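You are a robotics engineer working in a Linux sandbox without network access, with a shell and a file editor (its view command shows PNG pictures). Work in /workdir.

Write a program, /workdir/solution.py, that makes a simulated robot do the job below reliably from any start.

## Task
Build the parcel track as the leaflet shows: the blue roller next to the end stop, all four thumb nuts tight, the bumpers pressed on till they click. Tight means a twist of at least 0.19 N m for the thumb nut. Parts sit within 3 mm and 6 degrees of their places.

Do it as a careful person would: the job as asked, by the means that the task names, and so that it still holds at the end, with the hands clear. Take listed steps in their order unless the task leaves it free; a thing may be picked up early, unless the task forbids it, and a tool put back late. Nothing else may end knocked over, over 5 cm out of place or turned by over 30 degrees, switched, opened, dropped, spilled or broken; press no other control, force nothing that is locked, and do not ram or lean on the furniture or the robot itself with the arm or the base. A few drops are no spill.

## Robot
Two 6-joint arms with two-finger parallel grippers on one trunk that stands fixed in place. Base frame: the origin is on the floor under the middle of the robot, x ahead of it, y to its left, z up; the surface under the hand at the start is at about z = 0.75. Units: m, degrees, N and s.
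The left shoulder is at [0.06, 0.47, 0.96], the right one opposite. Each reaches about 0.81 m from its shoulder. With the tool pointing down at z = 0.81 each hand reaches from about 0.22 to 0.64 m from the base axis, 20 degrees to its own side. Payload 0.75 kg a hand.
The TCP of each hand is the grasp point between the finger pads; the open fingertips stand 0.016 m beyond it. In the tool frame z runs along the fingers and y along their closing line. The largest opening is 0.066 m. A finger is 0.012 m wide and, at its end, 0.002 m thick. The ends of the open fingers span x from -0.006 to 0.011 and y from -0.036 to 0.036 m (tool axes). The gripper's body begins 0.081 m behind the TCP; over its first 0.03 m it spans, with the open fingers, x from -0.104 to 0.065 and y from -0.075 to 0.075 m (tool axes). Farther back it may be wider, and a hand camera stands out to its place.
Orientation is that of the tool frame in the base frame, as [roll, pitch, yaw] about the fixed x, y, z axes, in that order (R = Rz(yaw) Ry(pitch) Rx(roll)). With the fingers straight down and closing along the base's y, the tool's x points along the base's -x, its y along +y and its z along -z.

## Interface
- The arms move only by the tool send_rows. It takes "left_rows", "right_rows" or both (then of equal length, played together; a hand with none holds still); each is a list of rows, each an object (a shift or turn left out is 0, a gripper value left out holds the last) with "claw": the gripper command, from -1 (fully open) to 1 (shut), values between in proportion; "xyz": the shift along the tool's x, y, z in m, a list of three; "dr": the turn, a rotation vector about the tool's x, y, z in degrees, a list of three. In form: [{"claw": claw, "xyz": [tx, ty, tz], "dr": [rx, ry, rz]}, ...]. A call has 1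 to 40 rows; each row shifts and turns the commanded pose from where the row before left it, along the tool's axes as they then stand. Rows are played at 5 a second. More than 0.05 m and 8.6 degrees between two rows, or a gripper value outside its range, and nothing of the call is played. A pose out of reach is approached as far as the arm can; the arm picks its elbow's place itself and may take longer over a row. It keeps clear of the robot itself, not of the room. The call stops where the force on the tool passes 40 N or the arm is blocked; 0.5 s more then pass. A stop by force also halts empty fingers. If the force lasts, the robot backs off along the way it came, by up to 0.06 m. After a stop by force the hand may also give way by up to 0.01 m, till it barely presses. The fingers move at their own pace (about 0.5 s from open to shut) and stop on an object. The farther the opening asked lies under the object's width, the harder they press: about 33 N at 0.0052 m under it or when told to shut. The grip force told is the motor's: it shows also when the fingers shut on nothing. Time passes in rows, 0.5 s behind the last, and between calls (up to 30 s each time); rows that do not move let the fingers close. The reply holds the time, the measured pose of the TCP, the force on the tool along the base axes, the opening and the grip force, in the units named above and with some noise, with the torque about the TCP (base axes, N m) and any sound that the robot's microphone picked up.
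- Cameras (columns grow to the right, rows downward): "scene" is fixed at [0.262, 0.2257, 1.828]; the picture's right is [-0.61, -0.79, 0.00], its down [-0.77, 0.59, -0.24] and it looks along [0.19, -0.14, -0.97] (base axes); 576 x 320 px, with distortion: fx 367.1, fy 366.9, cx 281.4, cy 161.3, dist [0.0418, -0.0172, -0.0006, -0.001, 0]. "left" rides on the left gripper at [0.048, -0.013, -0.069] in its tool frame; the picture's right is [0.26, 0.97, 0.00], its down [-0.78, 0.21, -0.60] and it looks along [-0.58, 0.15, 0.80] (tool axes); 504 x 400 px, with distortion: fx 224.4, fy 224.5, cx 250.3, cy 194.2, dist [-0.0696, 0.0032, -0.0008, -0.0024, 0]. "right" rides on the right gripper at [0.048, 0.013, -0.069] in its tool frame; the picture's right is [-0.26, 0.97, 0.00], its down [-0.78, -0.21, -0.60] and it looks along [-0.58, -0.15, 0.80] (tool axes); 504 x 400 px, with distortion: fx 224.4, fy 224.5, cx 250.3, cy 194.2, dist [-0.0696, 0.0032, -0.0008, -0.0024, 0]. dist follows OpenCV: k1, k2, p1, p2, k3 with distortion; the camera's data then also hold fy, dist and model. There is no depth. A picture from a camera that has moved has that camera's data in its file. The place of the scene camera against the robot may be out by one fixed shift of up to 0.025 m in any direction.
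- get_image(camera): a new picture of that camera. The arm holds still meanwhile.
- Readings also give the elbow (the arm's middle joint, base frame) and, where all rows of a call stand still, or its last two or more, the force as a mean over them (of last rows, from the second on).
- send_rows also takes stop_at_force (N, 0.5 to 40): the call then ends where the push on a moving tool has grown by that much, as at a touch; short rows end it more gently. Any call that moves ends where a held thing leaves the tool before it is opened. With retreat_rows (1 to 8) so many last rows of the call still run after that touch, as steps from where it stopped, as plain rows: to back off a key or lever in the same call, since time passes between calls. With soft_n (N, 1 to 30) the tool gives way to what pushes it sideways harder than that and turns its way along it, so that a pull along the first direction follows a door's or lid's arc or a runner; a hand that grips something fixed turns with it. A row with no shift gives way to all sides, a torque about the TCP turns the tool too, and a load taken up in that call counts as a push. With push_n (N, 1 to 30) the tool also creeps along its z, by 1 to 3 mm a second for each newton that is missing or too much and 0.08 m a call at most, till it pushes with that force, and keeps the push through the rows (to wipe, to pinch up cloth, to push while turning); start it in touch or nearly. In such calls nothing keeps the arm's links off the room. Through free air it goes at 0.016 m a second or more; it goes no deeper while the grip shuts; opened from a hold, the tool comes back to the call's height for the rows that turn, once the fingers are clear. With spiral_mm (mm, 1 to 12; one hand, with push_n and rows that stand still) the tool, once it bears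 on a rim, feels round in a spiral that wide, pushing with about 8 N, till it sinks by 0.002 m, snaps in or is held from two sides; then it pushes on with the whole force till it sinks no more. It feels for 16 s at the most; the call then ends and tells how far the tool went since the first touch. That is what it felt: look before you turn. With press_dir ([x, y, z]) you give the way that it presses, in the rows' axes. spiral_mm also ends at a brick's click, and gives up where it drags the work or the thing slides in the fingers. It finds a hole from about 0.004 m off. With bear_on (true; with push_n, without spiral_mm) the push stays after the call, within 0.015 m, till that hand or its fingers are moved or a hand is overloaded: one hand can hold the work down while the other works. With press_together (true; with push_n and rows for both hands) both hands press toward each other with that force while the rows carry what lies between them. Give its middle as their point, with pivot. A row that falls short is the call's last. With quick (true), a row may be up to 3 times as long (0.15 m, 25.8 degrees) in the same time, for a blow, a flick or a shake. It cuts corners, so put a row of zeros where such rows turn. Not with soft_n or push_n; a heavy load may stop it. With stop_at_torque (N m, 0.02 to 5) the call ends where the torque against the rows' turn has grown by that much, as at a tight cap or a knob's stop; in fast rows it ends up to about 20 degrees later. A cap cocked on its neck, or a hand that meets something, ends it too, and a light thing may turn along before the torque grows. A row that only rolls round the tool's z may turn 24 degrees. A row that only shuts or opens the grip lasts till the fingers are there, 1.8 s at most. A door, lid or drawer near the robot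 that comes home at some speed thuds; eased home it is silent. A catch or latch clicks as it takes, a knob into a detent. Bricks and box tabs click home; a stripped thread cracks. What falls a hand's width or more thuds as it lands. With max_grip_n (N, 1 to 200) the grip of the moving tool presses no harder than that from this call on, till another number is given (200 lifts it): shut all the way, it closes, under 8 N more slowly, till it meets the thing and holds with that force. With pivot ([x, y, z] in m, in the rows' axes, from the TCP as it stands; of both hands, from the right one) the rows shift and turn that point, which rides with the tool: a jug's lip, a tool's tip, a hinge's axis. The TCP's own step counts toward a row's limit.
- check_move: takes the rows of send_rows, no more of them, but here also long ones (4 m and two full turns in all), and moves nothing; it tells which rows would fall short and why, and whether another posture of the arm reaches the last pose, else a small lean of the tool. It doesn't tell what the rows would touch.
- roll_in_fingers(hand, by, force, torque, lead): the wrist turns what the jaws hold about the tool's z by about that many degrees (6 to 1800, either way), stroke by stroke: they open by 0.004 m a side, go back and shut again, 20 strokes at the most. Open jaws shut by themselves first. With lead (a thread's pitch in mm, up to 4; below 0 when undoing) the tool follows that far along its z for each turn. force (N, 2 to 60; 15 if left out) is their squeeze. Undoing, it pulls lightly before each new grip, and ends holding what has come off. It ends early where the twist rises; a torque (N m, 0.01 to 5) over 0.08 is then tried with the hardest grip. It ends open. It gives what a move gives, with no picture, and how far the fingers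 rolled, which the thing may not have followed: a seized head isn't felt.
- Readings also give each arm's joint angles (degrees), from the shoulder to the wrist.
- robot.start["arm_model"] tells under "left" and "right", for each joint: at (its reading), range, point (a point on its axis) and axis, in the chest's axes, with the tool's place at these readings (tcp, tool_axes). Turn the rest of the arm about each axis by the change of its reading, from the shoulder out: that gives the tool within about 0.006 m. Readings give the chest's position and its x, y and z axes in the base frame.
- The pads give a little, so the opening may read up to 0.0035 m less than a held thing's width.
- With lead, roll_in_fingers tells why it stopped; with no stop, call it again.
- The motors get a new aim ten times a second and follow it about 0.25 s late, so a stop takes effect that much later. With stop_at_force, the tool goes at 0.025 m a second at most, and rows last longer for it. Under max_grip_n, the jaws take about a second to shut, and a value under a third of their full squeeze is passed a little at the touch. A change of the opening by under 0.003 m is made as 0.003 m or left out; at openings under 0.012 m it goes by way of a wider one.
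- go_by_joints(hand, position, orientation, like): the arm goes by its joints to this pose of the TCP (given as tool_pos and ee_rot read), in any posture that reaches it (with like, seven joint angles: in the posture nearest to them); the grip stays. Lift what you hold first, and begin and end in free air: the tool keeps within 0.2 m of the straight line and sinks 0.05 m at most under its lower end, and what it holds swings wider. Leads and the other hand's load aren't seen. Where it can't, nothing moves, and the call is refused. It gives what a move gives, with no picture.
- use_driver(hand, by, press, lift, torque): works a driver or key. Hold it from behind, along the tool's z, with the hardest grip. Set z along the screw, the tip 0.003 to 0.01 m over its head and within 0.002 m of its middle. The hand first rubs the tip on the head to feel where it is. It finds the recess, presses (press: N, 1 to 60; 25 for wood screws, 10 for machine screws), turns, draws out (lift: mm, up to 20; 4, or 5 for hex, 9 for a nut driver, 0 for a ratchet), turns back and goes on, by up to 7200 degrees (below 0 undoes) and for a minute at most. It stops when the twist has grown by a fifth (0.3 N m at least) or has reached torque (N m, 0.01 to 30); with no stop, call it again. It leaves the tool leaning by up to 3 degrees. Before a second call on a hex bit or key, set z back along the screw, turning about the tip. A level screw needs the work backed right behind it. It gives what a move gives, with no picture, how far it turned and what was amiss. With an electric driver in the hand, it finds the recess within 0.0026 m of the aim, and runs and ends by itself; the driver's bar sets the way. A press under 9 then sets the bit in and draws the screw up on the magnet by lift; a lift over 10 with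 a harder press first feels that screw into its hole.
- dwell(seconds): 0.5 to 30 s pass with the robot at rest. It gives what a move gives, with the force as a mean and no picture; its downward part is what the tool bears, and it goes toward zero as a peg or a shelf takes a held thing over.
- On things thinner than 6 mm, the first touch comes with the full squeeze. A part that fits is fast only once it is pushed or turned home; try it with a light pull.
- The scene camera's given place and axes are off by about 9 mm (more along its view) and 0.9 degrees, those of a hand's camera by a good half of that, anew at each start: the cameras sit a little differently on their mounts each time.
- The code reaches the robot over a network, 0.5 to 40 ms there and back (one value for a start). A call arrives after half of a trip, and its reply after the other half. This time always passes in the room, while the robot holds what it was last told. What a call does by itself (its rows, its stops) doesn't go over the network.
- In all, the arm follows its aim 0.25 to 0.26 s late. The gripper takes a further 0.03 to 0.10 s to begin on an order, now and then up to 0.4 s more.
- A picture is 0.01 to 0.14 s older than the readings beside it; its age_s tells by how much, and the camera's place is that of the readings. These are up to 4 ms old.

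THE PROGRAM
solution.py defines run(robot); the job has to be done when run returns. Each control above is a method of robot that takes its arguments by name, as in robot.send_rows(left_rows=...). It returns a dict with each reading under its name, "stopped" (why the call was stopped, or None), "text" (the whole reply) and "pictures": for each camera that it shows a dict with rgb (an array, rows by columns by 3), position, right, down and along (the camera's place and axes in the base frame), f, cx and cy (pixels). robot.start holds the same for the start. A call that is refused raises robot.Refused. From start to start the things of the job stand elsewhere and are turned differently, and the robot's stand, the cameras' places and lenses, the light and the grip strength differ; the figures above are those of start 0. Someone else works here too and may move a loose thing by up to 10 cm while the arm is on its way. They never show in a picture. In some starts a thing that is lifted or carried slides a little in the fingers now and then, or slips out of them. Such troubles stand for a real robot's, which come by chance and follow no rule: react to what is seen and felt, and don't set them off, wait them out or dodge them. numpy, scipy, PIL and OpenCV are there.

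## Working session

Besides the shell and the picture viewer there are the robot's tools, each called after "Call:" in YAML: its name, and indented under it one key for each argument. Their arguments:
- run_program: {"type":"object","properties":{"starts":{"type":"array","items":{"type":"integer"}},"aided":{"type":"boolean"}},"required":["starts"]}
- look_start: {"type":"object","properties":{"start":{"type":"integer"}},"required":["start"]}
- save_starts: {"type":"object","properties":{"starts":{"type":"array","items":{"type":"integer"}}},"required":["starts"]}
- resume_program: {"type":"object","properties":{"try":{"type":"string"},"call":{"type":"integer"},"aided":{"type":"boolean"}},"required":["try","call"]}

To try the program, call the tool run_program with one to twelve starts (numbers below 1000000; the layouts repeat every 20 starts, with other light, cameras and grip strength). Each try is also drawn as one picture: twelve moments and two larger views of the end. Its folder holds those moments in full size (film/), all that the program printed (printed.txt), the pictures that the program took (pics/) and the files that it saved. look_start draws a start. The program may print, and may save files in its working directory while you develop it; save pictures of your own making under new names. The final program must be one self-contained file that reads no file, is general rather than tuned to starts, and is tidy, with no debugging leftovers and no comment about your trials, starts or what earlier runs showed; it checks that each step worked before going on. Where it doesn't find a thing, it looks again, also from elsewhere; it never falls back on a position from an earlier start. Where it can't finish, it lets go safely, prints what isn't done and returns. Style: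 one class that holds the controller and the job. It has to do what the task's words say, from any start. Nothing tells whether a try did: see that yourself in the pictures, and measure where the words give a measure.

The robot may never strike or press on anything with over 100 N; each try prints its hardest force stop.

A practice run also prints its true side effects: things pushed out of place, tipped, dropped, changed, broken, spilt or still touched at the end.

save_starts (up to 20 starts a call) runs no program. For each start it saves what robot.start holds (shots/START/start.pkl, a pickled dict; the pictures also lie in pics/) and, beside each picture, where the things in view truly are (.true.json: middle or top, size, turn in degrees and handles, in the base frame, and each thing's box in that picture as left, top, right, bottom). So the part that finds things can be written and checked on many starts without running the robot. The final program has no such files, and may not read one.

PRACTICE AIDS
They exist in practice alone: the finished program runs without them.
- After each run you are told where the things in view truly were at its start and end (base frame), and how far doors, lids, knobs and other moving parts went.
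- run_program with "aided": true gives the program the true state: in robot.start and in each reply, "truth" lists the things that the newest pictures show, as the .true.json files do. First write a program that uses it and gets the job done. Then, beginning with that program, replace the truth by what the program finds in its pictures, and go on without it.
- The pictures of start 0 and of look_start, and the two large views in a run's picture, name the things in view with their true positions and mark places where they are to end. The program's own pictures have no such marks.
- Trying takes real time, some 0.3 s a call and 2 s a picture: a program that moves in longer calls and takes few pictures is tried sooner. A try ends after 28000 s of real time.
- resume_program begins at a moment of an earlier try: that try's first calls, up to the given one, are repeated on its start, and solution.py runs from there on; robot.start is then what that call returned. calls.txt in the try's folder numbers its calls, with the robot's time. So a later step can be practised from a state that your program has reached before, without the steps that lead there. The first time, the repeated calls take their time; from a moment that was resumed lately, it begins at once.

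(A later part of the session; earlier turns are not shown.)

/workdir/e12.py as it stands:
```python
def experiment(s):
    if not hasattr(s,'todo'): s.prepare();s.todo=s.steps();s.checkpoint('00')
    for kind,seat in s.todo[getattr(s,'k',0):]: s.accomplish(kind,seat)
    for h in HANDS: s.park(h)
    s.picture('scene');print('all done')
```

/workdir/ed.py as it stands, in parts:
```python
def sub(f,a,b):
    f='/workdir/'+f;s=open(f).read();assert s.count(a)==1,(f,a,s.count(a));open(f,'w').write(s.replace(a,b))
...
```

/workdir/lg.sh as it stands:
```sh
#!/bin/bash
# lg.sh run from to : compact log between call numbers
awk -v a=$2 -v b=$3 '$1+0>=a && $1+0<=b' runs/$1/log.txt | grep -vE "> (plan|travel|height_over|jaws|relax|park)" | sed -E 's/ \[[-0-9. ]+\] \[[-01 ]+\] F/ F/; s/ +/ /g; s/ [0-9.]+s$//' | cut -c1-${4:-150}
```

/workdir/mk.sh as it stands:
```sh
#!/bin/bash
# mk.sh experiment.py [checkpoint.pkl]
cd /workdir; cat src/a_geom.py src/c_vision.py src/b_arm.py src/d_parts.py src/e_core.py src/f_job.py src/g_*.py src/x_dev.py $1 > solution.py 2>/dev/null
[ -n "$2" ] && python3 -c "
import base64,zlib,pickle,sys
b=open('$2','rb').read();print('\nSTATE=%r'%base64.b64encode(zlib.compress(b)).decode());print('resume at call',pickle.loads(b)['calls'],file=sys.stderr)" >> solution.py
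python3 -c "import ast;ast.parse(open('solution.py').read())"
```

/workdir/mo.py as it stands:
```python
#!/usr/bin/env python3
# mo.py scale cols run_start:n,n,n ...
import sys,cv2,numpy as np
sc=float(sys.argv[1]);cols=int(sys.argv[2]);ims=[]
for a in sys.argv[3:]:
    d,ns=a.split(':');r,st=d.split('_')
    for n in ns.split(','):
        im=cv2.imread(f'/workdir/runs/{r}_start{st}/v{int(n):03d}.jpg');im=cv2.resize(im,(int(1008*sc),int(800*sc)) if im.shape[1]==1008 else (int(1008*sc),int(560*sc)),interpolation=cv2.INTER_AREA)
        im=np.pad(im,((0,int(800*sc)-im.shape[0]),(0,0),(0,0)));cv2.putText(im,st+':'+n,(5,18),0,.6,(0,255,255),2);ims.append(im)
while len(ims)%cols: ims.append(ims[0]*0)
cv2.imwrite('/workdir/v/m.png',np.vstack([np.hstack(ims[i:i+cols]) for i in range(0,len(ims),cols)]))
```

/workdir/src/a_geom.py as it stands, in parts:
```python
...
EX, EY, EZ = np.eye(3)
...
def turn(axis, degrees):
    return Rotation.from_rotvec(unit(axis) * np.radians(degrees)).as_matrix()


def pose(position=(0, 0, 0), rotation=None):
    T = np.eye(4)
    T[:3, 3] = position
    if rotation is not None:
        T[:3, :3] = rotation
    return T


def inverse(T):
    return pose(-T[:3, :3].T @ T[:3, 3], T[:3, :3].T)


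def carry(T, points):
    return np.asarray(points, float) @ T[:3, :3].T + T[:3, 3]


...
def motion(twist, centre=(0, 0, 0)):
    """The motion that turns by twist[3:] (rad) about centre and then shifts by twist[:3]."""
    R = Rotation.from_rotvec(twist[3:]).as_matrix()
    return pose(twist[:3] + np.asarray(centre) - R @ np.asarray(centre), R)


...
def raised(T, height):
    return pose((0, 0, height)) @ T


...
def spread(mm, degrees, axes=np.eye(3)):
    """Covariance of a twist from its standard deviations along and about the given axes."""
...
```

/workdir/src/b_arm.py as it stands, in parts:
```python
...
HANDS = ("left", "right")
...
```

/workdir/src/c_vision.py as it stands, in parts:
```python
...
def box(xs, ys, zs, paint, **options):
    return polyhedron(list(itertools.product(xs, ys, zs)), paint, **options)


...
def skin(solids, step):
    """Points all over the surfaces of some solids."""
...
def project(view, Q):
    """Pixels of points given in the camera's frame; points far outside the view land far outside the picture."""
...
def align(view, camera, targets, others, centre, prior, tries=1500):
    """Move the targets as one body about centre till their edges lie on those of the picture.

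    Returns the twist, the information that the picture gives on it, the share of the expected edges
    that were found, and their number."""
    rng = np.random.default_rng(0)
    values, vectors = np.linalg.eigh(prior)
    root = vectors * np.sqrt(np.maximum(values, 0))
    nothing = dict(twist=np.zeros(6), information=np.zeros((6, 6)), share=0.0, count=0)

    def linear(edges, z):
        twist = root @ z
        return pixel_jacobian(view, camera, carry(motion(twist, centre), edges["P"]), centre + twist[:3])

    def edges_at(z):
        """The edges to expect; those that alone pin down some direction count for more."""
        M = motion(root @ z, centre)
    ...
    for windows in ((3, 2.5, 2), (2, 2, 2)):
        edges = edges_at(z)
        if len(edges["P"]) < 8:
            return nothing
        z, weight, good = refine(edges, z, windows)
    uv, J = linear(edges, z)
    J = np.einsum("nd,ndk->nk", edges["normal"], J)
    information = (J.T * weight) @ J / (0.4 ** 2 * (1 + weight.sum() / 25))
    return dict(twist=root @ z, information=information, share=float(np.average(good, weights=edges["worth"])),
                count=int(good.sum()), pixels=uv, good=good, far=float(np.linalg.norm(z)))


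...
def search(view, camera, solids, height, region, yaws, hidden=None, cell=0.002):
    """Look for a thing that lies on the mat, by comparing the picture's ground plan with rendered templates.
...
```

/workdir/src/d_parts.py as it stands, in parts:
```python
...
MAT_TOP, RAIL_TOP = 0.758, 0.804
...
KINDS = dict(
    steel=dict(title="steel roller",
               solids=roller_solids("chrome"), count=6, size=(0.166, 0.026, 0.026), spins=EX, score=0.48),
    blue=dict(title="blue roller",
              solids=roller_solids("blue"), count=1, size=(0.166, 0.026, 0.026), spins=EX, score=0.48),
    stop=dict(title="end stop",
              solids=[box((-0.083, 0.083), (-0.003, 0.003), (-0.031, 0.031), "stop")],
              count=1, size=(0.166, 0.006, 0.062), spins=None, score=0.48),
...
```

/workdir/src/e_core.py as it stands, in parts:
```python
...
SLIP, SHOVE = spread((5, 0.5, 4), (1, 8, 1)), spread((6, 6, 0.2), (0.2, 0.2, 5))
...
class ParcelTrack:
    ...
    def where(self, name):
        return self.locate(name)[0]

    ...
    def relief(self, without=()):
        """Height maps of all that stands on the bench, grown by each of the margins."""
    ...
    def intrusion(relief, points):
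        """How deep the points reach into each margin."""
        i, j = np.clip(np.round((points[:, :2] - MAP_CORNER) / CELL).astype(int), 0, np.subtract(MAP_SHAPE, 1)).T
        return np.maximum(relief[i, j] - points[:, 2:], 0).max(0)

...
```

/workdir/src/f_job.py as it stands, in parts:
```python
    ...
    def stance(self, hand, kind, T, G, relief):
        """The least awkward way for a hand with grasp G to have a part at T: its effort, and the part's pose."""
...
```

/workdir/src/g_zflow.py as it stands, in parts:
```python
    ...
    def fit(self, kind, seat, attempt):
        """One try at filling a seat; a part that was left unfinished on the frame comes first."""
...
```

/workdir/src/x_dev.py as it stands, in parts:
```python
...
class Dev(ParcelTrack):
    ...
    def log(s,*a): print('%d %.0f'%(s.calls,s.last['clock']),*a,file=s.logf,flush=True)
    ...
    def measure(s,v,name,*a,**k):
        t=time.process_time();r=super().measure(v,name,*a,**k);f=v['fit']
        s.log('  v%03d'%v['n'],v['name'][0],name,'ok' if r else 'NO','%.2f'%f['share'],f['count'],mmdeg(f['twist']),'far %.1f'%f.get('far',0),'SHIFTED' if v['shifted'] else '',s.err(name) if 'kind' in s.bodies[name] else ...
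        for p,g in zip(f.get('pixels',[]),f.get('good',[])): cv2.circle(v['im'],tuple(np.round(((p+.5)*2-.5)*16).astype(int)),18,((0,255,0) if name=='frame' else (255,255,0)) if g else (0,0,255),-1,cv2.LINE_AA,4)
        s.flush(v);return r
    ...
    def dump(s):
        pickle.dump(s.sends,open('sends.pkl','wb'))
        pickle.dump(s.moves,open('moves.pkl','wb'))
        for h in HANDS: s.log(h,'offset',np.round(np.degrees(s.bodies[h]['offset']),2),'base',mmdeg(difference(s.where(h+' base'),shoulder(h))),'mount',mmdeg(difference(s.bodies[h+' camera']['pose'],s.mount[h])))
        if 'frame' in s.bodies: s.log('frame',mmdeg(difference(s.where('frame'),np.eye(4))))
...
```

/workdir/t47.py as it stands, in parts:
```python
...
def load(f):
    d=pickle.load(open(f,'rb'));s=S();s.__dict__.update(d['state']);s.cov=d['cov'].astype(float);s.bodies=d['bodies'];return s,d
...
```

View /workdir/v/m.png

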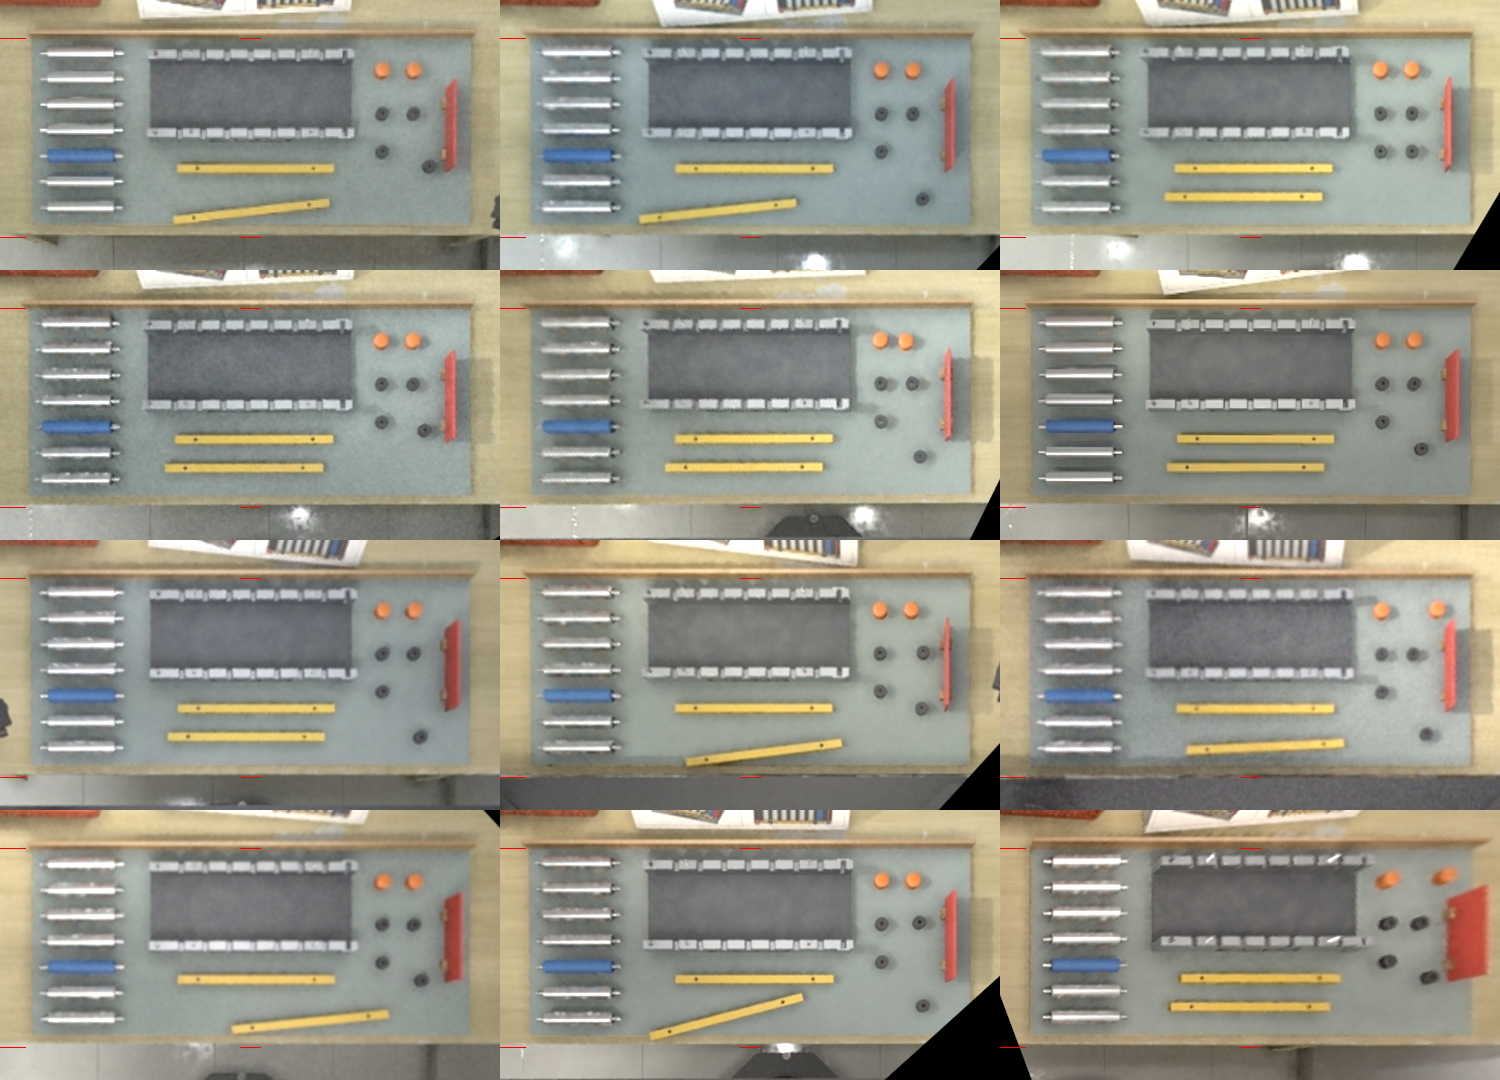

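```bash
cd /workdir && ./lg.sh 024_start75 851 1020 130 | grep -E "nut 3|FAIL|frame (ok|NO).*SHIFT|seek|survey" | grep -v "> fit_nut\|> spanner\|> take" | head -60
```

```text
855 1818 > survey
856 1818 > seek nut
856 1818 > survey
859 1826 v184 r nut 3 NO 0.32 23 [2.2 1.0 -0.0|-0.0 -0.0 0.0] far 0.3 [ -24.8 -284.4 -60. ]
862 1836 v185 l nut 3 NO 0.23 19 [3.5 11.2 -1.0|0.2 -0.1 -0.1] far 1.6 [-359.8 151.1 -60. ]
868 1858 v187 l nut 3 NO 0.25 21 [2.5 5.8 -0.5|0.1 -0.0 -0.1] far 0.9 [-187.3 227.4 -60. ]
871 1868 v188 r nut 3 NO 0.37 23 [2.1 1.2 0.3|0.0 -0.1 0.0] far 0.3 [ -84.5 -269.1 -60. ]
874 1878 v189 l nut 3 ok 0.40 25 [4.4 0.6 2.3|0.0 -0.3 0.0] far 0.9 [ 50.1 318.6 -60. ]
874 1878 FAIL 14 nut neither hand can get at nut 3 ['fit_nut', 'take']
879 1889 > survey
880 1889 > seek nut
880 1889 > survey
883 1896 v192 r nut 3 NO 0.22 17 [-1.5 -1.3 -0.1|0.0 0.0 -0.0] far 0.3 [ -24.4 -284.5 -60. ]
886 1907 v193 l nut 3 NO 0.29 21 [2.6 -7.3 0.8|-0.1 -0.0 0.1] far 1.1 [-359.8 150.9 -60. ]
892 1929 v195 l nut 3 NO 0.31 26 [2.3 8.4 -0.6|0.1 -0.0 -0.1] far 1.2 [-187.2 224.8 -60. ]
895 1939 v196 r nut 3 NO 0.29 18 [-0.6 2.9 -0.3|0.0 0.0 -0.0] far 0.4 [ -84.2 -269.1 -60. ]
898 1949 v197 l nut 3 ok 0.49 15 [11.8 -8.8 2.4|-0.3 -0.2 0.2] far 2.1 [-131. 93.3 -60. ]
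898 1949 > pick left nut 3
898 1949 > seize left nut 3
900 1956 v198 l nut 3 NO 0.30 17 [1.1 -6.4 -0.1|-0.0 -0.0 -0.0] far 1.7 [-130.9 93.3 -60. ]
902 1964 v199 l nut 3 NO 0.12 7 [0.6 -0.5 -0.0|-0.0 -0.0 -0.0] far 0.2 [-130.8 93.4 -60. ]
904 1967 v200 l nut 3 NO 0.17 12 [2.1 -4.8 0.1|0.0 -0.0 -0.0] far 1.3 [-130.9 93.4 -60. ]
904 1967 FAIL 14 nut nut 3 is not where it was ['fit_nut', 'take', 'pick', 'seize']
910 1980 > survey
911 1980 > seek nut
911 1980 > survey
914 1988 v203 r nut 3 NO 0.26 17 [0.2 3.0 -0.3|0.0 0.0 0.0] far 0.4 [ -24.2 -284.5 -60. ]
917 1998 v204 l nut 3 NO 0.19 15 [-2.2 3.5 -0.4|0.1 0.0 -0.1] far 0.6 [-360.2 153.5 -60. ]
923 2020 v206 l nut 3 ok 0.40 34 [3.8 8.1 -1.2|0.2 -0.1 -0.1] far 1.3 [-183.5 231.7 -60. ]
923 2020 > pick left nut 3
923 2020 > seize left nut 3
925 2026 v207 l nut 3 NO 0.11 10 [-0.4 0.3 0.0|0.0 0.0 0.0] far 0.2 [-183.5 231.8 -60. ]
927 2031 v208 l nut 3 NO 0.23 19 [-3.0 2.9 -0.1|0.0 0.0 -0.0] far 1.6 [-183.4 231.8 -60. ]
929 2038 v209 l nut 3 NO 0.12 10 [-0.8 -0.8 -0.0|-0.0 0.0 0.0] far 0.5 [-183.4 231.8 -60. ]
929 2038 FAIL 14 nut nut 3 is not where it was ['fit_nut', 'take', 'pick', 'seize']
935 2049 > survey
936 2049 > seek nut
936 2049 > survey
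939 2057 v212 r nut 3 NO 0.32 21 [3.5 1.4 0.3|-0.0 -0.0 -0.0] far 0.5 [ -26.5 -284.6 -60. ]
942 2067 v213 l nut 3 NO 0.15 12 [-1.7 4.0 -0.4|0.1 0.0 -0.1] far 0.6 [-360.3 150.9 -60. ]
948 2089 v215 l nut 3 NO 0.30 23 [2.2 7.5 -0.5|0.1 -0.0 -0.1] far 1.1 [-187.4 224.7 -60. ]
951 2100 v216 r nut 3 NO 0.36 23 [2.5 -1.1 0.0|-0.0 -0.0 0.0] far 0.4 [ -83.8 -266.5 -60. ]
954 2109 v217 l nut 3 ok 0.42 19 [-5.0 -8.7 0.9|-0.2 0.0 0.0] far 1.4 [-145.3 93.4 -60. ]
954 2109 > pick left nut 3
954 2109 > seize left nut 3
956 2114 v218 l nut 3 NO 0.26 10 [0.8 -8.1 -0.2|-0.0 -0.0 -0.0] far 2.3 [-145.3 93.7 -60. ]
958 2118 v219 l nut 3 NO 0.16 9 [0.5 -0.3 0.0|0.0 -0.0 -0.0] far 0.2 [-145.3 93.7 -60. ]
960 2122 v220 l nut 3 ok 0.48 19 [-0.4 -6.0 0.1|-0.0 0.0 0.0] far 1.9 [-145.7 87.9 -60. ]
962 2126 v221 l nut 3 NO 0.28 12 [0.2 0.2 0.1|0.0 -0.0 -0.0] far 0.5 [-145.7 87.9 -60. ]
962 2126 > grip left nut 3
970 2137 > start_nut left nut 3
970 2137 > line_up left nut 3 0.0095
971 2139 FAIL 14 nut the left arm was stopped: stopped in row 6 (left hand): the force on the tool passed its limit at 40 N (the r
978 2152 > survey
979 2152 v222 s frame ok 0.53 218 [-12.6 -5.7 0.0|-0.0 -0.0 4.4] far 2.5 SHIFTED
979 2152 > seek nut
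979 2152 > survey
980 2152 v223 s nut 3 ok 0.41 14 [1.9 1.3 -0.0|0.0 0.0 0.0] far 0.3 [-185. -229.7 -60. ]
980 2152 > pick right nut 3
980 2152 > seize right nut 3
```

```bash
cd /workdir && cp -r src src_bak4 && cat ed.py && cat > p10.py <<'E'
from ed import *
sub('src/c_vision.py','''    Returns the twist, the information that the picture gives on it, the share of the expected edges
    that were found, and their number."""''','''    Returns the twist, the information that the picture gives on it, the share of the expected edges
    that were found, the same for those that mark the ends of its length, and their number."""''')
sub('src/c_vision.py',"share=0.0, count=0)","share=0.0, ends=0.0, count=0)")
sub('src/c_vision.py','''    return dict(twist=root @ z, information=information, share=float(np.average(good, weights=edges["worth"])),
                count=int(good.sum()),''','''    lengthwise = np.abs(J[:, :3] @ motion(root @ z)[:3, :3] @ targets[0][1][:3, 0]) / np.linalg.norm(J[:, :3], axis=1)
    marks = lengthwise > 0.15
    return dict(twist=root @ z, information=information, share=float(np.average(good, weights=edges["worth"])),
                ends=(good & marks).sum() / max(marks.sum(), 4), marks=marks.sum(), count=int(good.sum()),''')
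sub('src/d_parts.py','box((-0.083, 0.083), (-0.003, 0.003), (-0.031, 0.031), "stop")','box((-0.0824, 0.0824), (-0.0024, 0.0024), (-0.0304, 0.0304), "stop")')
E
python3 p10.py; ./mk.sh e12.py; cat > t60.py <<'E'
# shares and end shares of single views by context
import sys,re
from t57 import *
L=[]
for r in sorted(glob.glob('runs/024_start*')):
    ctx=None
    for l in open(r+'/log.txt'):
        w=l.split()
        if len(w)>4 and w[2]=='>' and w[3] in('seize','line_up','confirm','hand_over','set_down','survey'): ctx=w[3];n=0;hand=w[4][0]
        m=re.search(r'v(\d+) ([lr]) ((steel|blue|stop|guide) \d) (ok|NO)',l)
        if m and ctx in('seize','line_up','confirm','hand_over'):
            n+=1
            if n<=(2 if ctx in('line_up','hand_over') else 1) and (m[4]!='steel' or m[3][-1] in '14'): L.append((ctx+('' if ctx in('seize','confirm') else ' own' if m[2]==hand else ' other'),r+'/v%s.pkl'%m[1],m[3]))
out=[]
for ctx,f,name in L[int(sys.argv[1])::2]:
    s,v=load(f);s.measure(v,'frame');b=s.bodies[name]
    if ctx=='confirm': continue
    if ctx=='line_up other': s.cov[b['span'],b['span']]+=spread((1,0,.7),(0,1,0))
    s.measure(v,name,doubt=SLIP if b['parent'] in HANDS else SHOVE);fit=v['fit']
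    out.append((name.split()[0],ctx,f,fit['share'],fit['ends'],fit.get('marks',0)))
pickle.dump(out,open('/tmp/t60_%s.pkl'%sys.argv[1],'wb'))
E
cat > t61.py <<'E'
import pickle,numpy as np
o=sum((pickle.load(open('/tmp/t60_%d.pkl'%i,'rb')) for i in (0,1)),[])
for k in sorted({x[:2] for x in o}):
    a=[x for x in o if x[:2]==k];sh,e,m=np.array([x[3:] for x in a]).T
    print(k,len(a),'share',np.sort(sh)[:3].round(2),'%.2f'%np.median(sh),'ends',np.sort(e)[:6].round(2),'%.2f'%np.median(e),'marks',int(m.min()),int(np.median(m)),[x[2][14:-4] for x in sorted(a,key=lambda x:x[4])[:3]])
E
python3 t60.py 0 & python3 t60.py 1; wait; python3 t61.py; grep -hE " v[0-9]+ [lr] (nut|bumper) " runs/024_start{41,53,56,62,64,65,66,67,70}/log.txt | wc -l
```

```text
def sub(f,a,b):
    f='/workdir/'+f;s=open(f).read();assert s.count(a)==1,(f,a,s.count(a));open(f,'w').write(s.replace(a,b))
def repl(f,start,end,new):
    f='/workdir/'+f;s=open(f).read();assert s.count(start)==1,(start,s.count(start));i=s.index(start);j=s.index(end,i+1) if end else len(s);open(f,'w').write(s[:i]+new+s[j:])
('blue', 'hand_over other') 12 share [0.51 0.51 0.56] 0.60 ends [0.36 0.46 0.49 0.49 0.53 0.54] 0.55 marks 81 89 ['53/v091', '56/v079', '65/v095']
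('blue', 'hand_over own') 12 share [0.56 0.57 0.58] 0.62 ends [0.33 0.39 0.41 0.41 0.43 0.44] 0.45 marks 91 101 ['67/v084', '78/v077', '56/v078']
('blue', 'line_up other') 12 share [0.59 0.66 0.66] 0.72 ends [0.33 0.38 0.45 0.48 0.5  0.59] 0.60 marks 34 47 ['78/v079', '65/v096', '66/v080']
('blue', 'line_up own') 12 share [0.41 0.48 0.5 ] 0.52 ends [0.25 0.25 0.26 0.27 0.28 0.3 ] 0.30 marks 97 107 ['67/v087', '53/v093', '64/v084']
('blue', 'seize') 12 share [0.64 0.66 0.68] 0.70 ends [0.51 0.54 0.54 0.54 0.56 0.57] 0.57 marks 30 101 ['67/v083', '70/v079', '41/v095']
('guide', 'hand_over other') 7 share [0.7  0.8  0.81] 0.82 ends [0.69 0.73 0.76 0.82 0.91 0.92] 0.82 marks 22 25 ['75/v111', '53/v133', '56/v141']
('guide', 'hand_over own') 7 share [0.66 0.68 0.74] 0.75 ends [0.33 0.54 0.69 0.75 0.92 0.93] 0.75 marks 9 13 ['65/v124', '64/v216', '53/v132']
('guide', 'line_up other') 21 share [0.56 0.68 0.75] 0.90 ends [0.24 0.83 0.86 0.88 0.9  0.91] 1.00 marks 19 22 ['78/v107', '65/v142', '75/v112']
('guide', 'line_up own') 21 share [0.58 0.63 0.66] 0.80 ends [0.   0.   0.   0.33 0.67 0.86] 0.94 marks 0 16 ['65/v143', '66/v149', '78/v108']
('guide', 'seize') 24 share [0.75 0.8  0.85] 0.95 ends [0.   0.   0.87 0.93 0.93 1.  ] 1.00 marks 0 15 ['66/v155', '78/v106', '56/v139']
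('steel', 'hand_over other') 4 share [0.67 0.74 0.75] 0.75 ends [0.64 0.66 0.66 0.75] 0.66 marks 51 65 ['41/v061', '83/v067', '67/v073']
('steel', 'hand_over own') 4 share [0.58 0.58 0.68] 0.63 ends [0.39 0.47 0.57 0.65] 0.52 marks 72 74 ['41/v060', '67/v072', '62/v062']
('steel', 'line_up other') 24 share [0.41 0.5  0.53] 0.62 ends [0.26 0.33 0.34 0.41 0.41 0.42] 0.48 marks 19 38 ['75/v048', '83/v068', '66/v057']
('steel', 'line_up own') 24 share [0.52 0.52 0.55] 0.65 ends [0. 0. 0. 0. 0. 0.] 0.47 marks 0 34 ['56/v049', '64/v049', '70/v031']
('steel', 'seize') 24 share [0.51 0.52 0.53] 0.64 ends [0.23 0.29 0.4  0.4  0.4  0.42] 0.49 marks 11 35 ['67/v071', '67/v026', '41/v059']
('stop', 'line_up other') 16 share [0.79 0.81 0.82] 0.89 ends [0.8  0.84 0.9  0.92 0.93 0.93] 0.97 marks 36 40 ['62/v099', '41/v108', '56/v090']
('stop', 'line_up own') 16 share [0.8  0.82 0.85] 0.93 ends [0. 0. 0. 0. 0. 0.] 0.50 marks 0 2 ['41/v109', '56/v091', '62/v100']
('stop', 'seize') 19 share [0.06 0.08 0.11] 0.72 ends [0.   0.   0.   0.   0.25 0.5 ] 0.50 marks 2 2 ['53/v101', '83/v109', '83/v105']
354
```

```bash
cd /workdir && cat > t62.py <<'E'
from t57 import *
r='runs/024_start78'
for n in (104,105,106):
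    d=pickle.load(open(r+'/v%03d.pkl'%n,'rb'));print(n,d['eye'],[t['centre'] for t in d['truth'] if 'guide' in t['name']])
f=sorted(glob.glob(r+'/v*.pkl'))[-1];s,v=load(f);print(f,s.held)
name='guide 1';G=inverse(s.bodies[name]['pose']);print(G.round(3));relief=s.relief();shape=KINDS['guide']
footprint = skin(shape["solids"], 0.005) * (1, 1, 0) + (0, 0, 0.0125 - shape["size"][2] / 2)
for x in np.arange(-0.12, -0.25, -0.01):
    row=[]
    for y in np.arange(-0.24, 0.25, 0.04):
        T=s.where("frame") @ pose((x, y, MAT_TOP - RAIL_TOP + shape["size"][2] / 2), turn(EZ, 90))
        row.append('  X  ' if s.intrusion(relief, carry(T, footprint)).any() else '%5.1f'%s.stance('left','guide',raised(T,.006),G,relief)[0])
    print('%.3f'%x,*row)
E
python3 t62.py
```

```text
104 right [[0.37, 0.13, 0.765], [0.298, 0.106, 0.765]]
105 left [[0.37, 0.13, 0.765], [0.298, 0.106, 0.765]]
106 left [[0.37, 0.13, 0.765], [0.298, 0.106, 0.765]]
runs/024_start78/v166.pkl {'left': 'guide 1', 'right': None}
[[-0.275  0.005  0.961 -0.033]
 [-0.002  1.    -0.005  0.   ]
 [-0.961 -0.004 -0.275  0.006]
 [ 0.     0.     0.     1.   ]]
-0.120   X     X     X     X     inf   inf   inf   inf   inf   inf   inf   inf   inf
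-0.130   X     X     X     X     inf   inf   inf   inf   inf   inf   inf   inf   inf
-0.140   inf   inf   inf   inf   inf   inf   inf   inf   inf   inf   inf   inf   inf
-0.150   X     X     X     X     X     X     X     X     inf   inf   inf   inf   inf
-0.160   X     X     X     X     X     X     X     X     X     inf   inf   inf   inf
-0.170   X     X     X     X     X     X     X     X     X     X     inf   inf   inf
-0.180   X     X     X     X     X     X     X     X     X     X     X     inf   inf
-0.190   X     X     X     X     X     X     X     X     X     X     X     X     inf
-0.200   X     X     X     X     X     X     X     X     X     X     X     X     X  
-0.210   X     X     X     X     X     X     X     X     X     X     X     X     X  
-0.220   X     X     X     X     X     X     X     X     X     X     X     X     X  
-0.230   inf   inf   inf   X     X     X     X     X     X     X     X     X     X  
-0.240   inf   inf   inf   inf   X     X     X     X     X     X     X     X     X  
```

```bash
cd /workdir && cat > t63.py <<'E'
import glob,re,numpy as np,sys
R={}
for r in sorted(sum((glob.glob('runs/%s_start*'%a) for a in sys.argv[1:]),[])):
    ctx='start'
    for l in open(r+'/log.txt'):
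        w=l.split()
        if len(w)>3 and w[2]=='>' and w[3] in('seize','line_up','confirm','hand_over','set_down','survey','screw','seek'): ctx=w[3]
        m=re.search(r'v(\d+) ([lrs]) (\w+) \d (ok|NO) ([\d.]+) (\d+) .*\[ *([-\d.]+) +([-\d.]+) +([-\d.]+) *\] ',l)
        if m:
            e=np.array([float(x) for x in m.groups()[6:9]]);real=np.linalg.norm(e)<20
            R.setdefault((m[3],'scene' if m[2]=='s' else ctx,real),[]).append((float(m[5]),int(m[6]),r[-2:]+':'+m[1]))
for k in sorted(R):
    a=sorted(R[k],reverse=not k[2]);print(k,len(a),'median %.2f'%np.median([x[0] for x in a]),' '.join('%.2f/%d(%s)'%x for x in a[:4]))
E
python3 t63.py 024
```

```text
('blue', 'confirm', np.True_) 14 median 0.73 0.50/70(66:088) 0.59/95(75:090) 0.68/112(53:100) 0.71/64(83:100)
('blue', 'hand_over', np.True_) 24 median 0.60 0.51/111(65:095) 0.51/116(56:079) 0.53/111(83:091) 0.55/124(53:091)
('blue', 'line_up', np.True_) 96 median 0.57 0.39/98(53:095) 0.41/99(53:093) 0.42/99(65:097) 0.43/113(56:087)
('blue', 'scene', np.True_) 13 median 0.76 0.67/61(67:015) 0.71/64(56:016) 0.73/52(64:016) 0.73/54(64:067)
('blue', 'seize', np.True_) 12 median 0.69 0.64/156(66:077) 0.66/156(41:095) 0.69/163(65:093) 0.69/164(62:085)
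('bumper', 'confirm', np.True_) 18 median 0.90 0.83/82(41:236) 0.84/75(70:231) 0.85/81(53:223) 0.85/87(53:231)
('bumper', 'line_up', np.True_) 56 median 0.76 0.53/52(65:220) 0.56/61(62:195) 0.57/55(65:221) 0.59/57(66:227)
('bumper', 'scene', np.True_) 80 median 1.00 0.80/20(83:307) 0.80/20(83:308) 0.89/23(67:158) 0.91/20(83:176)
('bumper', 'seize', np.True_) 36 median 0.97 0.83/73(70:224) 0.84/81(65:219) 0.86/90(62:193) 0.90/84(53:219)
('bumper', 'set_down', np.True_) 36 median 0.89 0.62/72(53:217) 0.68/70(66:232) 0.72/74(53:225) 0.72/80(65:217)
('guide', 'confirm', np.True_) 20 median 0.84 0.75/203(53:140) 0.76/179(65:154) 0.80/192(65:140) 0.80/213(70:144)
('guide', 'hand_over', np.True_) 14 median 0.79 0.65/75(65:124) 0.68/100(41:146) 0.70/149(75:111) 0.75/91(53:132)
('guide', 'line_up', np.False_) 60 median 0.46 0.68/77(78:108) 0.67/52(78:122) 0.65/152(78:135) 0.62/154(78:143)
('guide', 'line_up', np.True_) 178 median 0.81 0.51/56(65:147) 0.51/57(65:151) 0.52/71(75:127) 0.52/114(65:152)
('guide', 'scene', np.True_) 49 median 0.85 0.79/96(83:307) 0.79/96(83:308) 0.80/96(83:240) 0.81/88(83:016)
('guide', 'seize', np.False_) 1 median 0.75 0.75/106(78:106)
('guide', 'seize', np.True_) 23 median 0.94 0.80/166(67:205) 0.85/134(67:197) 0.85/157(75:119) 0.86/171(53:141)
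('nut', 'confirm', np.True_) 39 median 0.79 0.51/62(53:168) 0.53/56(70:170) 0.58/58(67:227) 0.66/70(56:215)
('nut', 'line_up', np.True_) 83 median 0.63 0.42/44(62:145) 0.43/50(64:250) 0.44/49(70:173) 0.45/47(41:183)
('nut', 'scene', np.False_) 1 median 0.41 0.41/14(75:223)
('nut', 'scene', np.True_) 105 median 0.80 0.67/16(83:307) 0.67/16(83:308) 0.68/21(64:016) 0.68/21(64:067)
('nut', 'seize', np.False_) 20 median 0.14 0.52/26(75:234) 0.48/19(75:220) 0.30/17(75:198) 0.28/12(75:221)
('nut', 'seize', np.True_) 63 median 0.87 0.00/0(64:262) 0.50/40(64:263) 0.57/57(64:233) 0.61/61(62:128)
('nut', 'set_down', np.False_) 1 median 0.04 0.04/4(75:178)
('nut', 'set_down', np.True_) 39 median 0.79 0.68/72(62:175) 0.69/79(53:201) 0.69/80(75:177) 0.70/76(64:282)
('nut', 'survey', np.False_) 25 median 0.30 0.51/18(75:233) 0.49/15(75:197) 0.42/19(75:217) 0.40/34(75:206)
('steel', 'confirm', np.True_) 76 median 0.66 0.35/45(66:075) 0.39/48(67:069) 0.44/66(62:046) 0.45/74(62:059)
('steel', 'hand_over', np.True_) 28 median 0.69 0.52/91(83:048) 0.54/101(67:072) 0.58/117(41:072) 0.58/122(41:060)
('steel', 'line_up', np.True_) 618 median 0.62 0.26/44(75:021) 0.28/36(65:061) 0.29/35(53:081) 0.33/54(65:085)
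('steel', 'seize', np.False_) 1 median 0.45 0.45/72(70:017)
('steel', 'seize', np.True_) 75 median 0.66 0.32/60(67:058) 0.50/103(70:018) 0.51/75(75:037) 0.51/97(41:059)
('steel', 'survey', np.True_) 1 median 0.60 0.60/134(64:069)
('stop', 'confirm', np.True_) 11 median 0.97 0.77/64(75:108) 0.87/68(62:107) 0.88/73(41:144) 0.94/74(78:105)
('stop', 'line_up', np.True_) 654 median 0.89 0.39/32(75:105) 0.45/20(65:119) 0.45/23(65:121) 0.46/40(78:102)
('stop', 'scene', np.False_) 3 median 0.16 0.17/8(83:108) 0.16/8(83:016) 0.11/5(83:104)
('stop', 'scene', np.True_) 17 median 0.80 0.52/34(67:015) 0.61/38(83:240) 0.62/39(67:158) 0.67/49(64:016)
('stop', 'seize', np.False_) 9 median 0.06 0.17/19(83:110) 0.11/11(83:109) 0.09/8(83:105) 0.06/8(83:103)
('stop', 'seize', np.True_) 17 median 0.79 0.48/51(83:242) 0.61/68(83:177) 0.66/67(66:089) 0.70/78(75:091)
('stop', 'set_down', np.False_) 1 median 0.37 0.37/34(83:306)
('stop', 'set_down', np.True_) 9 median 0.87 0.74/80(83:175) 0.76/86(64:155) 0.84/69(83:174) 0.87/68(83:305)
('stop', 'survey', np.False_) 1 median 0.12 0.12/12(83:313)
```

```bash
cd /workdir && grep -E " v01[789] " runs/024_start70/log.txt | cut -c1-140; grep -E " v26[23] " runs/024_start64/log.txt | cut -c1-140; ./mo.py 0.62 3 024_70:17,18 024_64:262,263,233 024_67:58
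```

```text
38 84   v017 l frame NO 0.00 0 [0.0 0.0 0.0|0.0 0.0 0.0] far 0.0   0.0s
38 84   v017 l steel 3 ok 0.45 72 [-17.7 -0.5 -0.4|0.0 0.3 -0.1] far 2.3  [-19.7   4.5  -0. ] 0.4s
40 90   v018 l frame NO 0.00 0 [0.0 0.0 0.0|0.0 0.0 0.0] far 0.0   0.0s
40 90   v018 l steel 3 ok 0.50 103 [19.5 -3.6 0.7|-0.1 -0.3 0.1] far 3.0 SHIFTED [-1.9  1.4 -0. ] 0.5s
42 97   v019 l frame NO 0.00 0 [0.0 0.0 0.0|0.0 0.0 0.0] far 0.0   0.0s
42 97   v019 l steel 3 ok 0.57 74 [2.7 -1.6 0.2|-0.2 -0.3 0.0] far 1.2  [-1.3  0.9 -0. ] 0.3s
779 1398   v262 r frame ok 0.46 33 [2.3 -0.2 2.1|0.1 -0.2 -0.2] far 0.8   0.1s
779 1398   v262 r nut 1 NO 0.00 0 [0.0 0.0 0.0|0.0 0.0 0.0] far 0.0  [ 0.2  2.1 -0. ] 0.0s
781 1402   v263 r frame NO 0.37 79 [0.0 0.1 0.7|0.2 0.2 -0.2] far 0.9   0.4s
781 1402   v263 r nut 1 ok 0.50 40 [0.2 1.2 1.1|0.2 0.0 -0.1] far 1.0  [0.1 2.3 0. ] 0.2s
```

View /workdir/v/m.png

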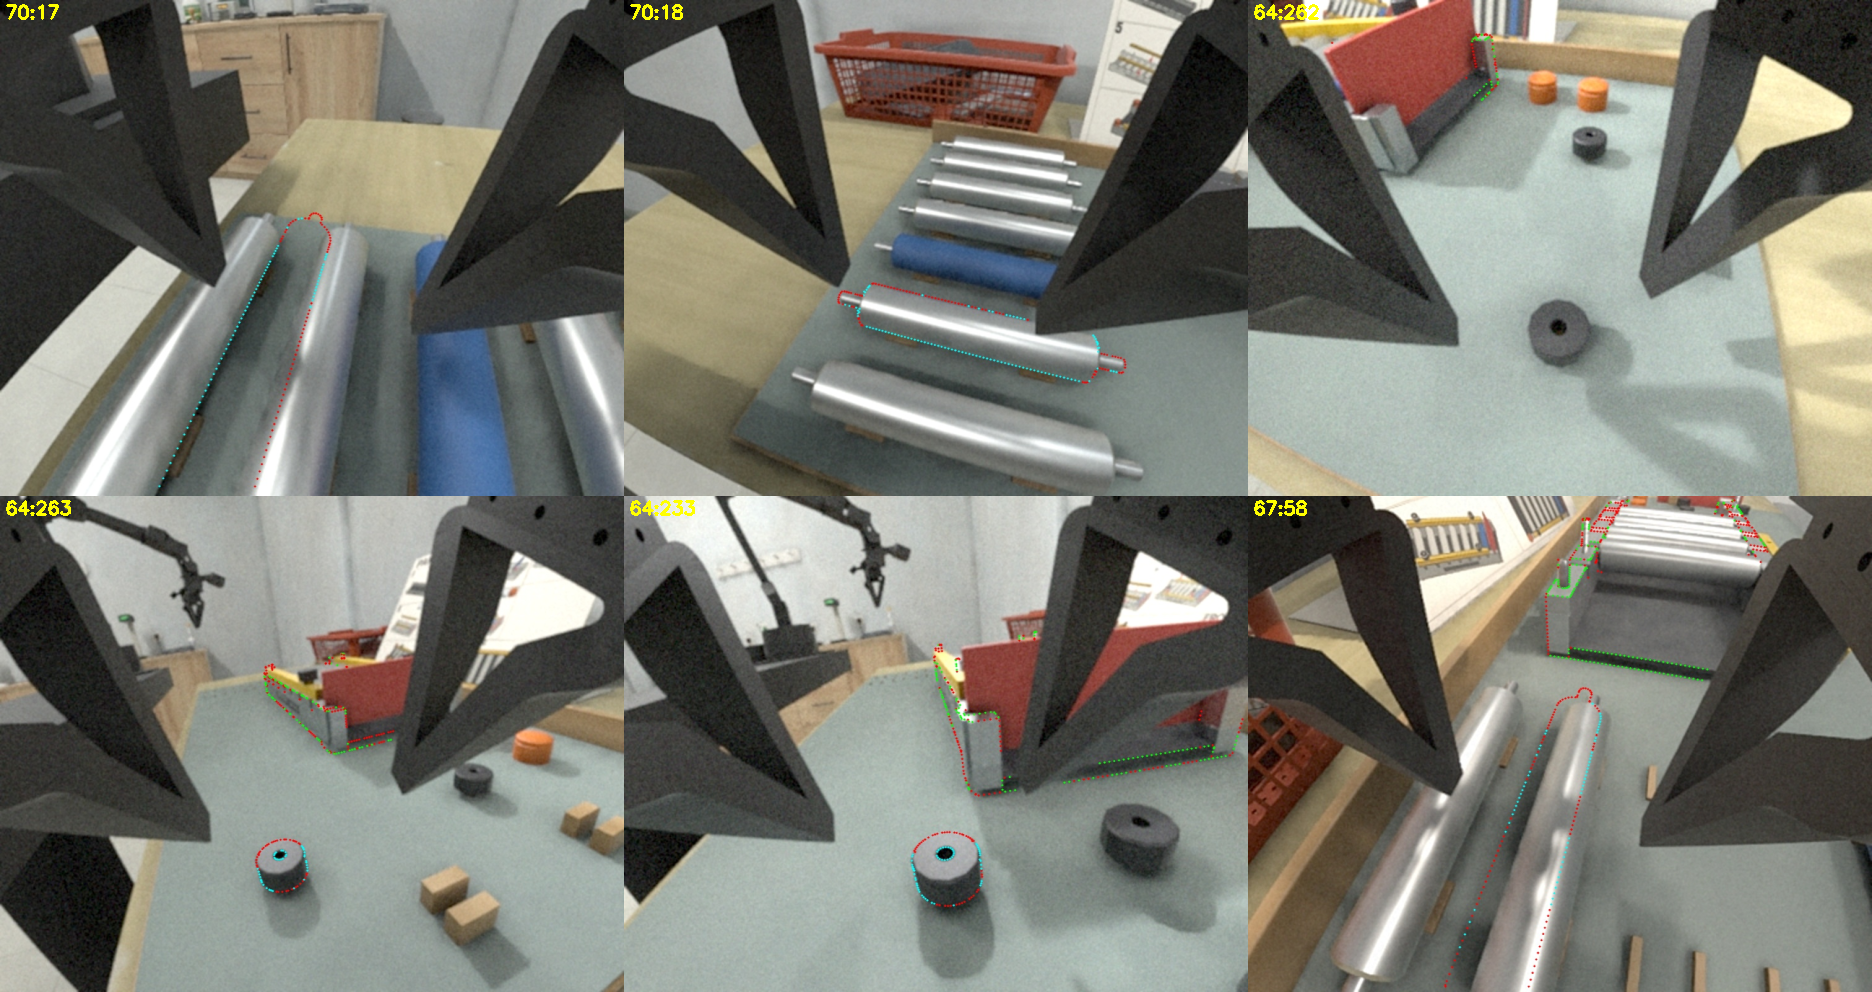

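```bash
cd /workdir && cat > t64.py <<'E'
from t57 import *
s,v=load('runs/024_start64/v262.pkl');cam=s.where(v['name']);p=s.where('nut 1')[:3,3]
uv=project(v,carry(inverse(cam),p[None]));print(uv,v['robot'][int(uv[0,1]),int(uv[0,0])],s.opening)
to_camera=inverse(cam)
for k,(solids,T) in enumerate(v['grippers']):
    for i,solid in enumerate(solids):
        c=carry(to_camera@T,solid['hull']);m=np.zeros_like(v['robot'])
        if (c[:,2]>.004).all() or len(solid['hull'])>8:
            px=project(v,c[c[:,2]>.004])
            if len(px)>2:
                cv2.fillConvexPoly(m,cv2.convexHull(np.clip(px,-9000,9000).astype(np.int32)),1)
                if m[int(uv[0,1]),int(uv[0,0])]: print(k,i,c.round(3),px.round())
E
python3 t64.py
```

```text
[[253.0888 126.2654]] 1 {'left': 0.0262, 'right': 0.066}
0 3 [[0.848 0.232 0.051]
 [0.832 0.232 0.051]
 [0.846 0.238 0.034]
 [0.825 0.238 0.034]
 [0.845 0.24  0.026]
 [0.825 0.24  0.026]
 [0.845 0.247 0.021]
 [0.825 0.247 0.021]
 [0.842 0.271 0.005]
 [0.825 0.271 0.005]
 [0.842 0.3   0.026]
 [0.825 0.3   0.026]
 [0.845 0.287 0.05 ]
 [0.825 0.287 0.05 ]
 [0.846 0.28  0.055]
 [0.825 0.28  0.055]] [[ 3078.   969.]
 [ 3020.   967.]
 [ 4261.  1320.]
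 [ 4153.  1318.]
 [ 5193.  1599.]
 [ 5066.  1597.]
 [ 5933.  1860.]
 [ 5797.  1859.]
 [-5354. -1608.]
 [-2672.  -766.]
 [ 5105.  1922.]
 [ 4999.  1920.]
 [ 3094.  1160.]
 [ 3023.  1158.]
 [ 2869.  1062.]
 [ 2801.  1060.]]
```

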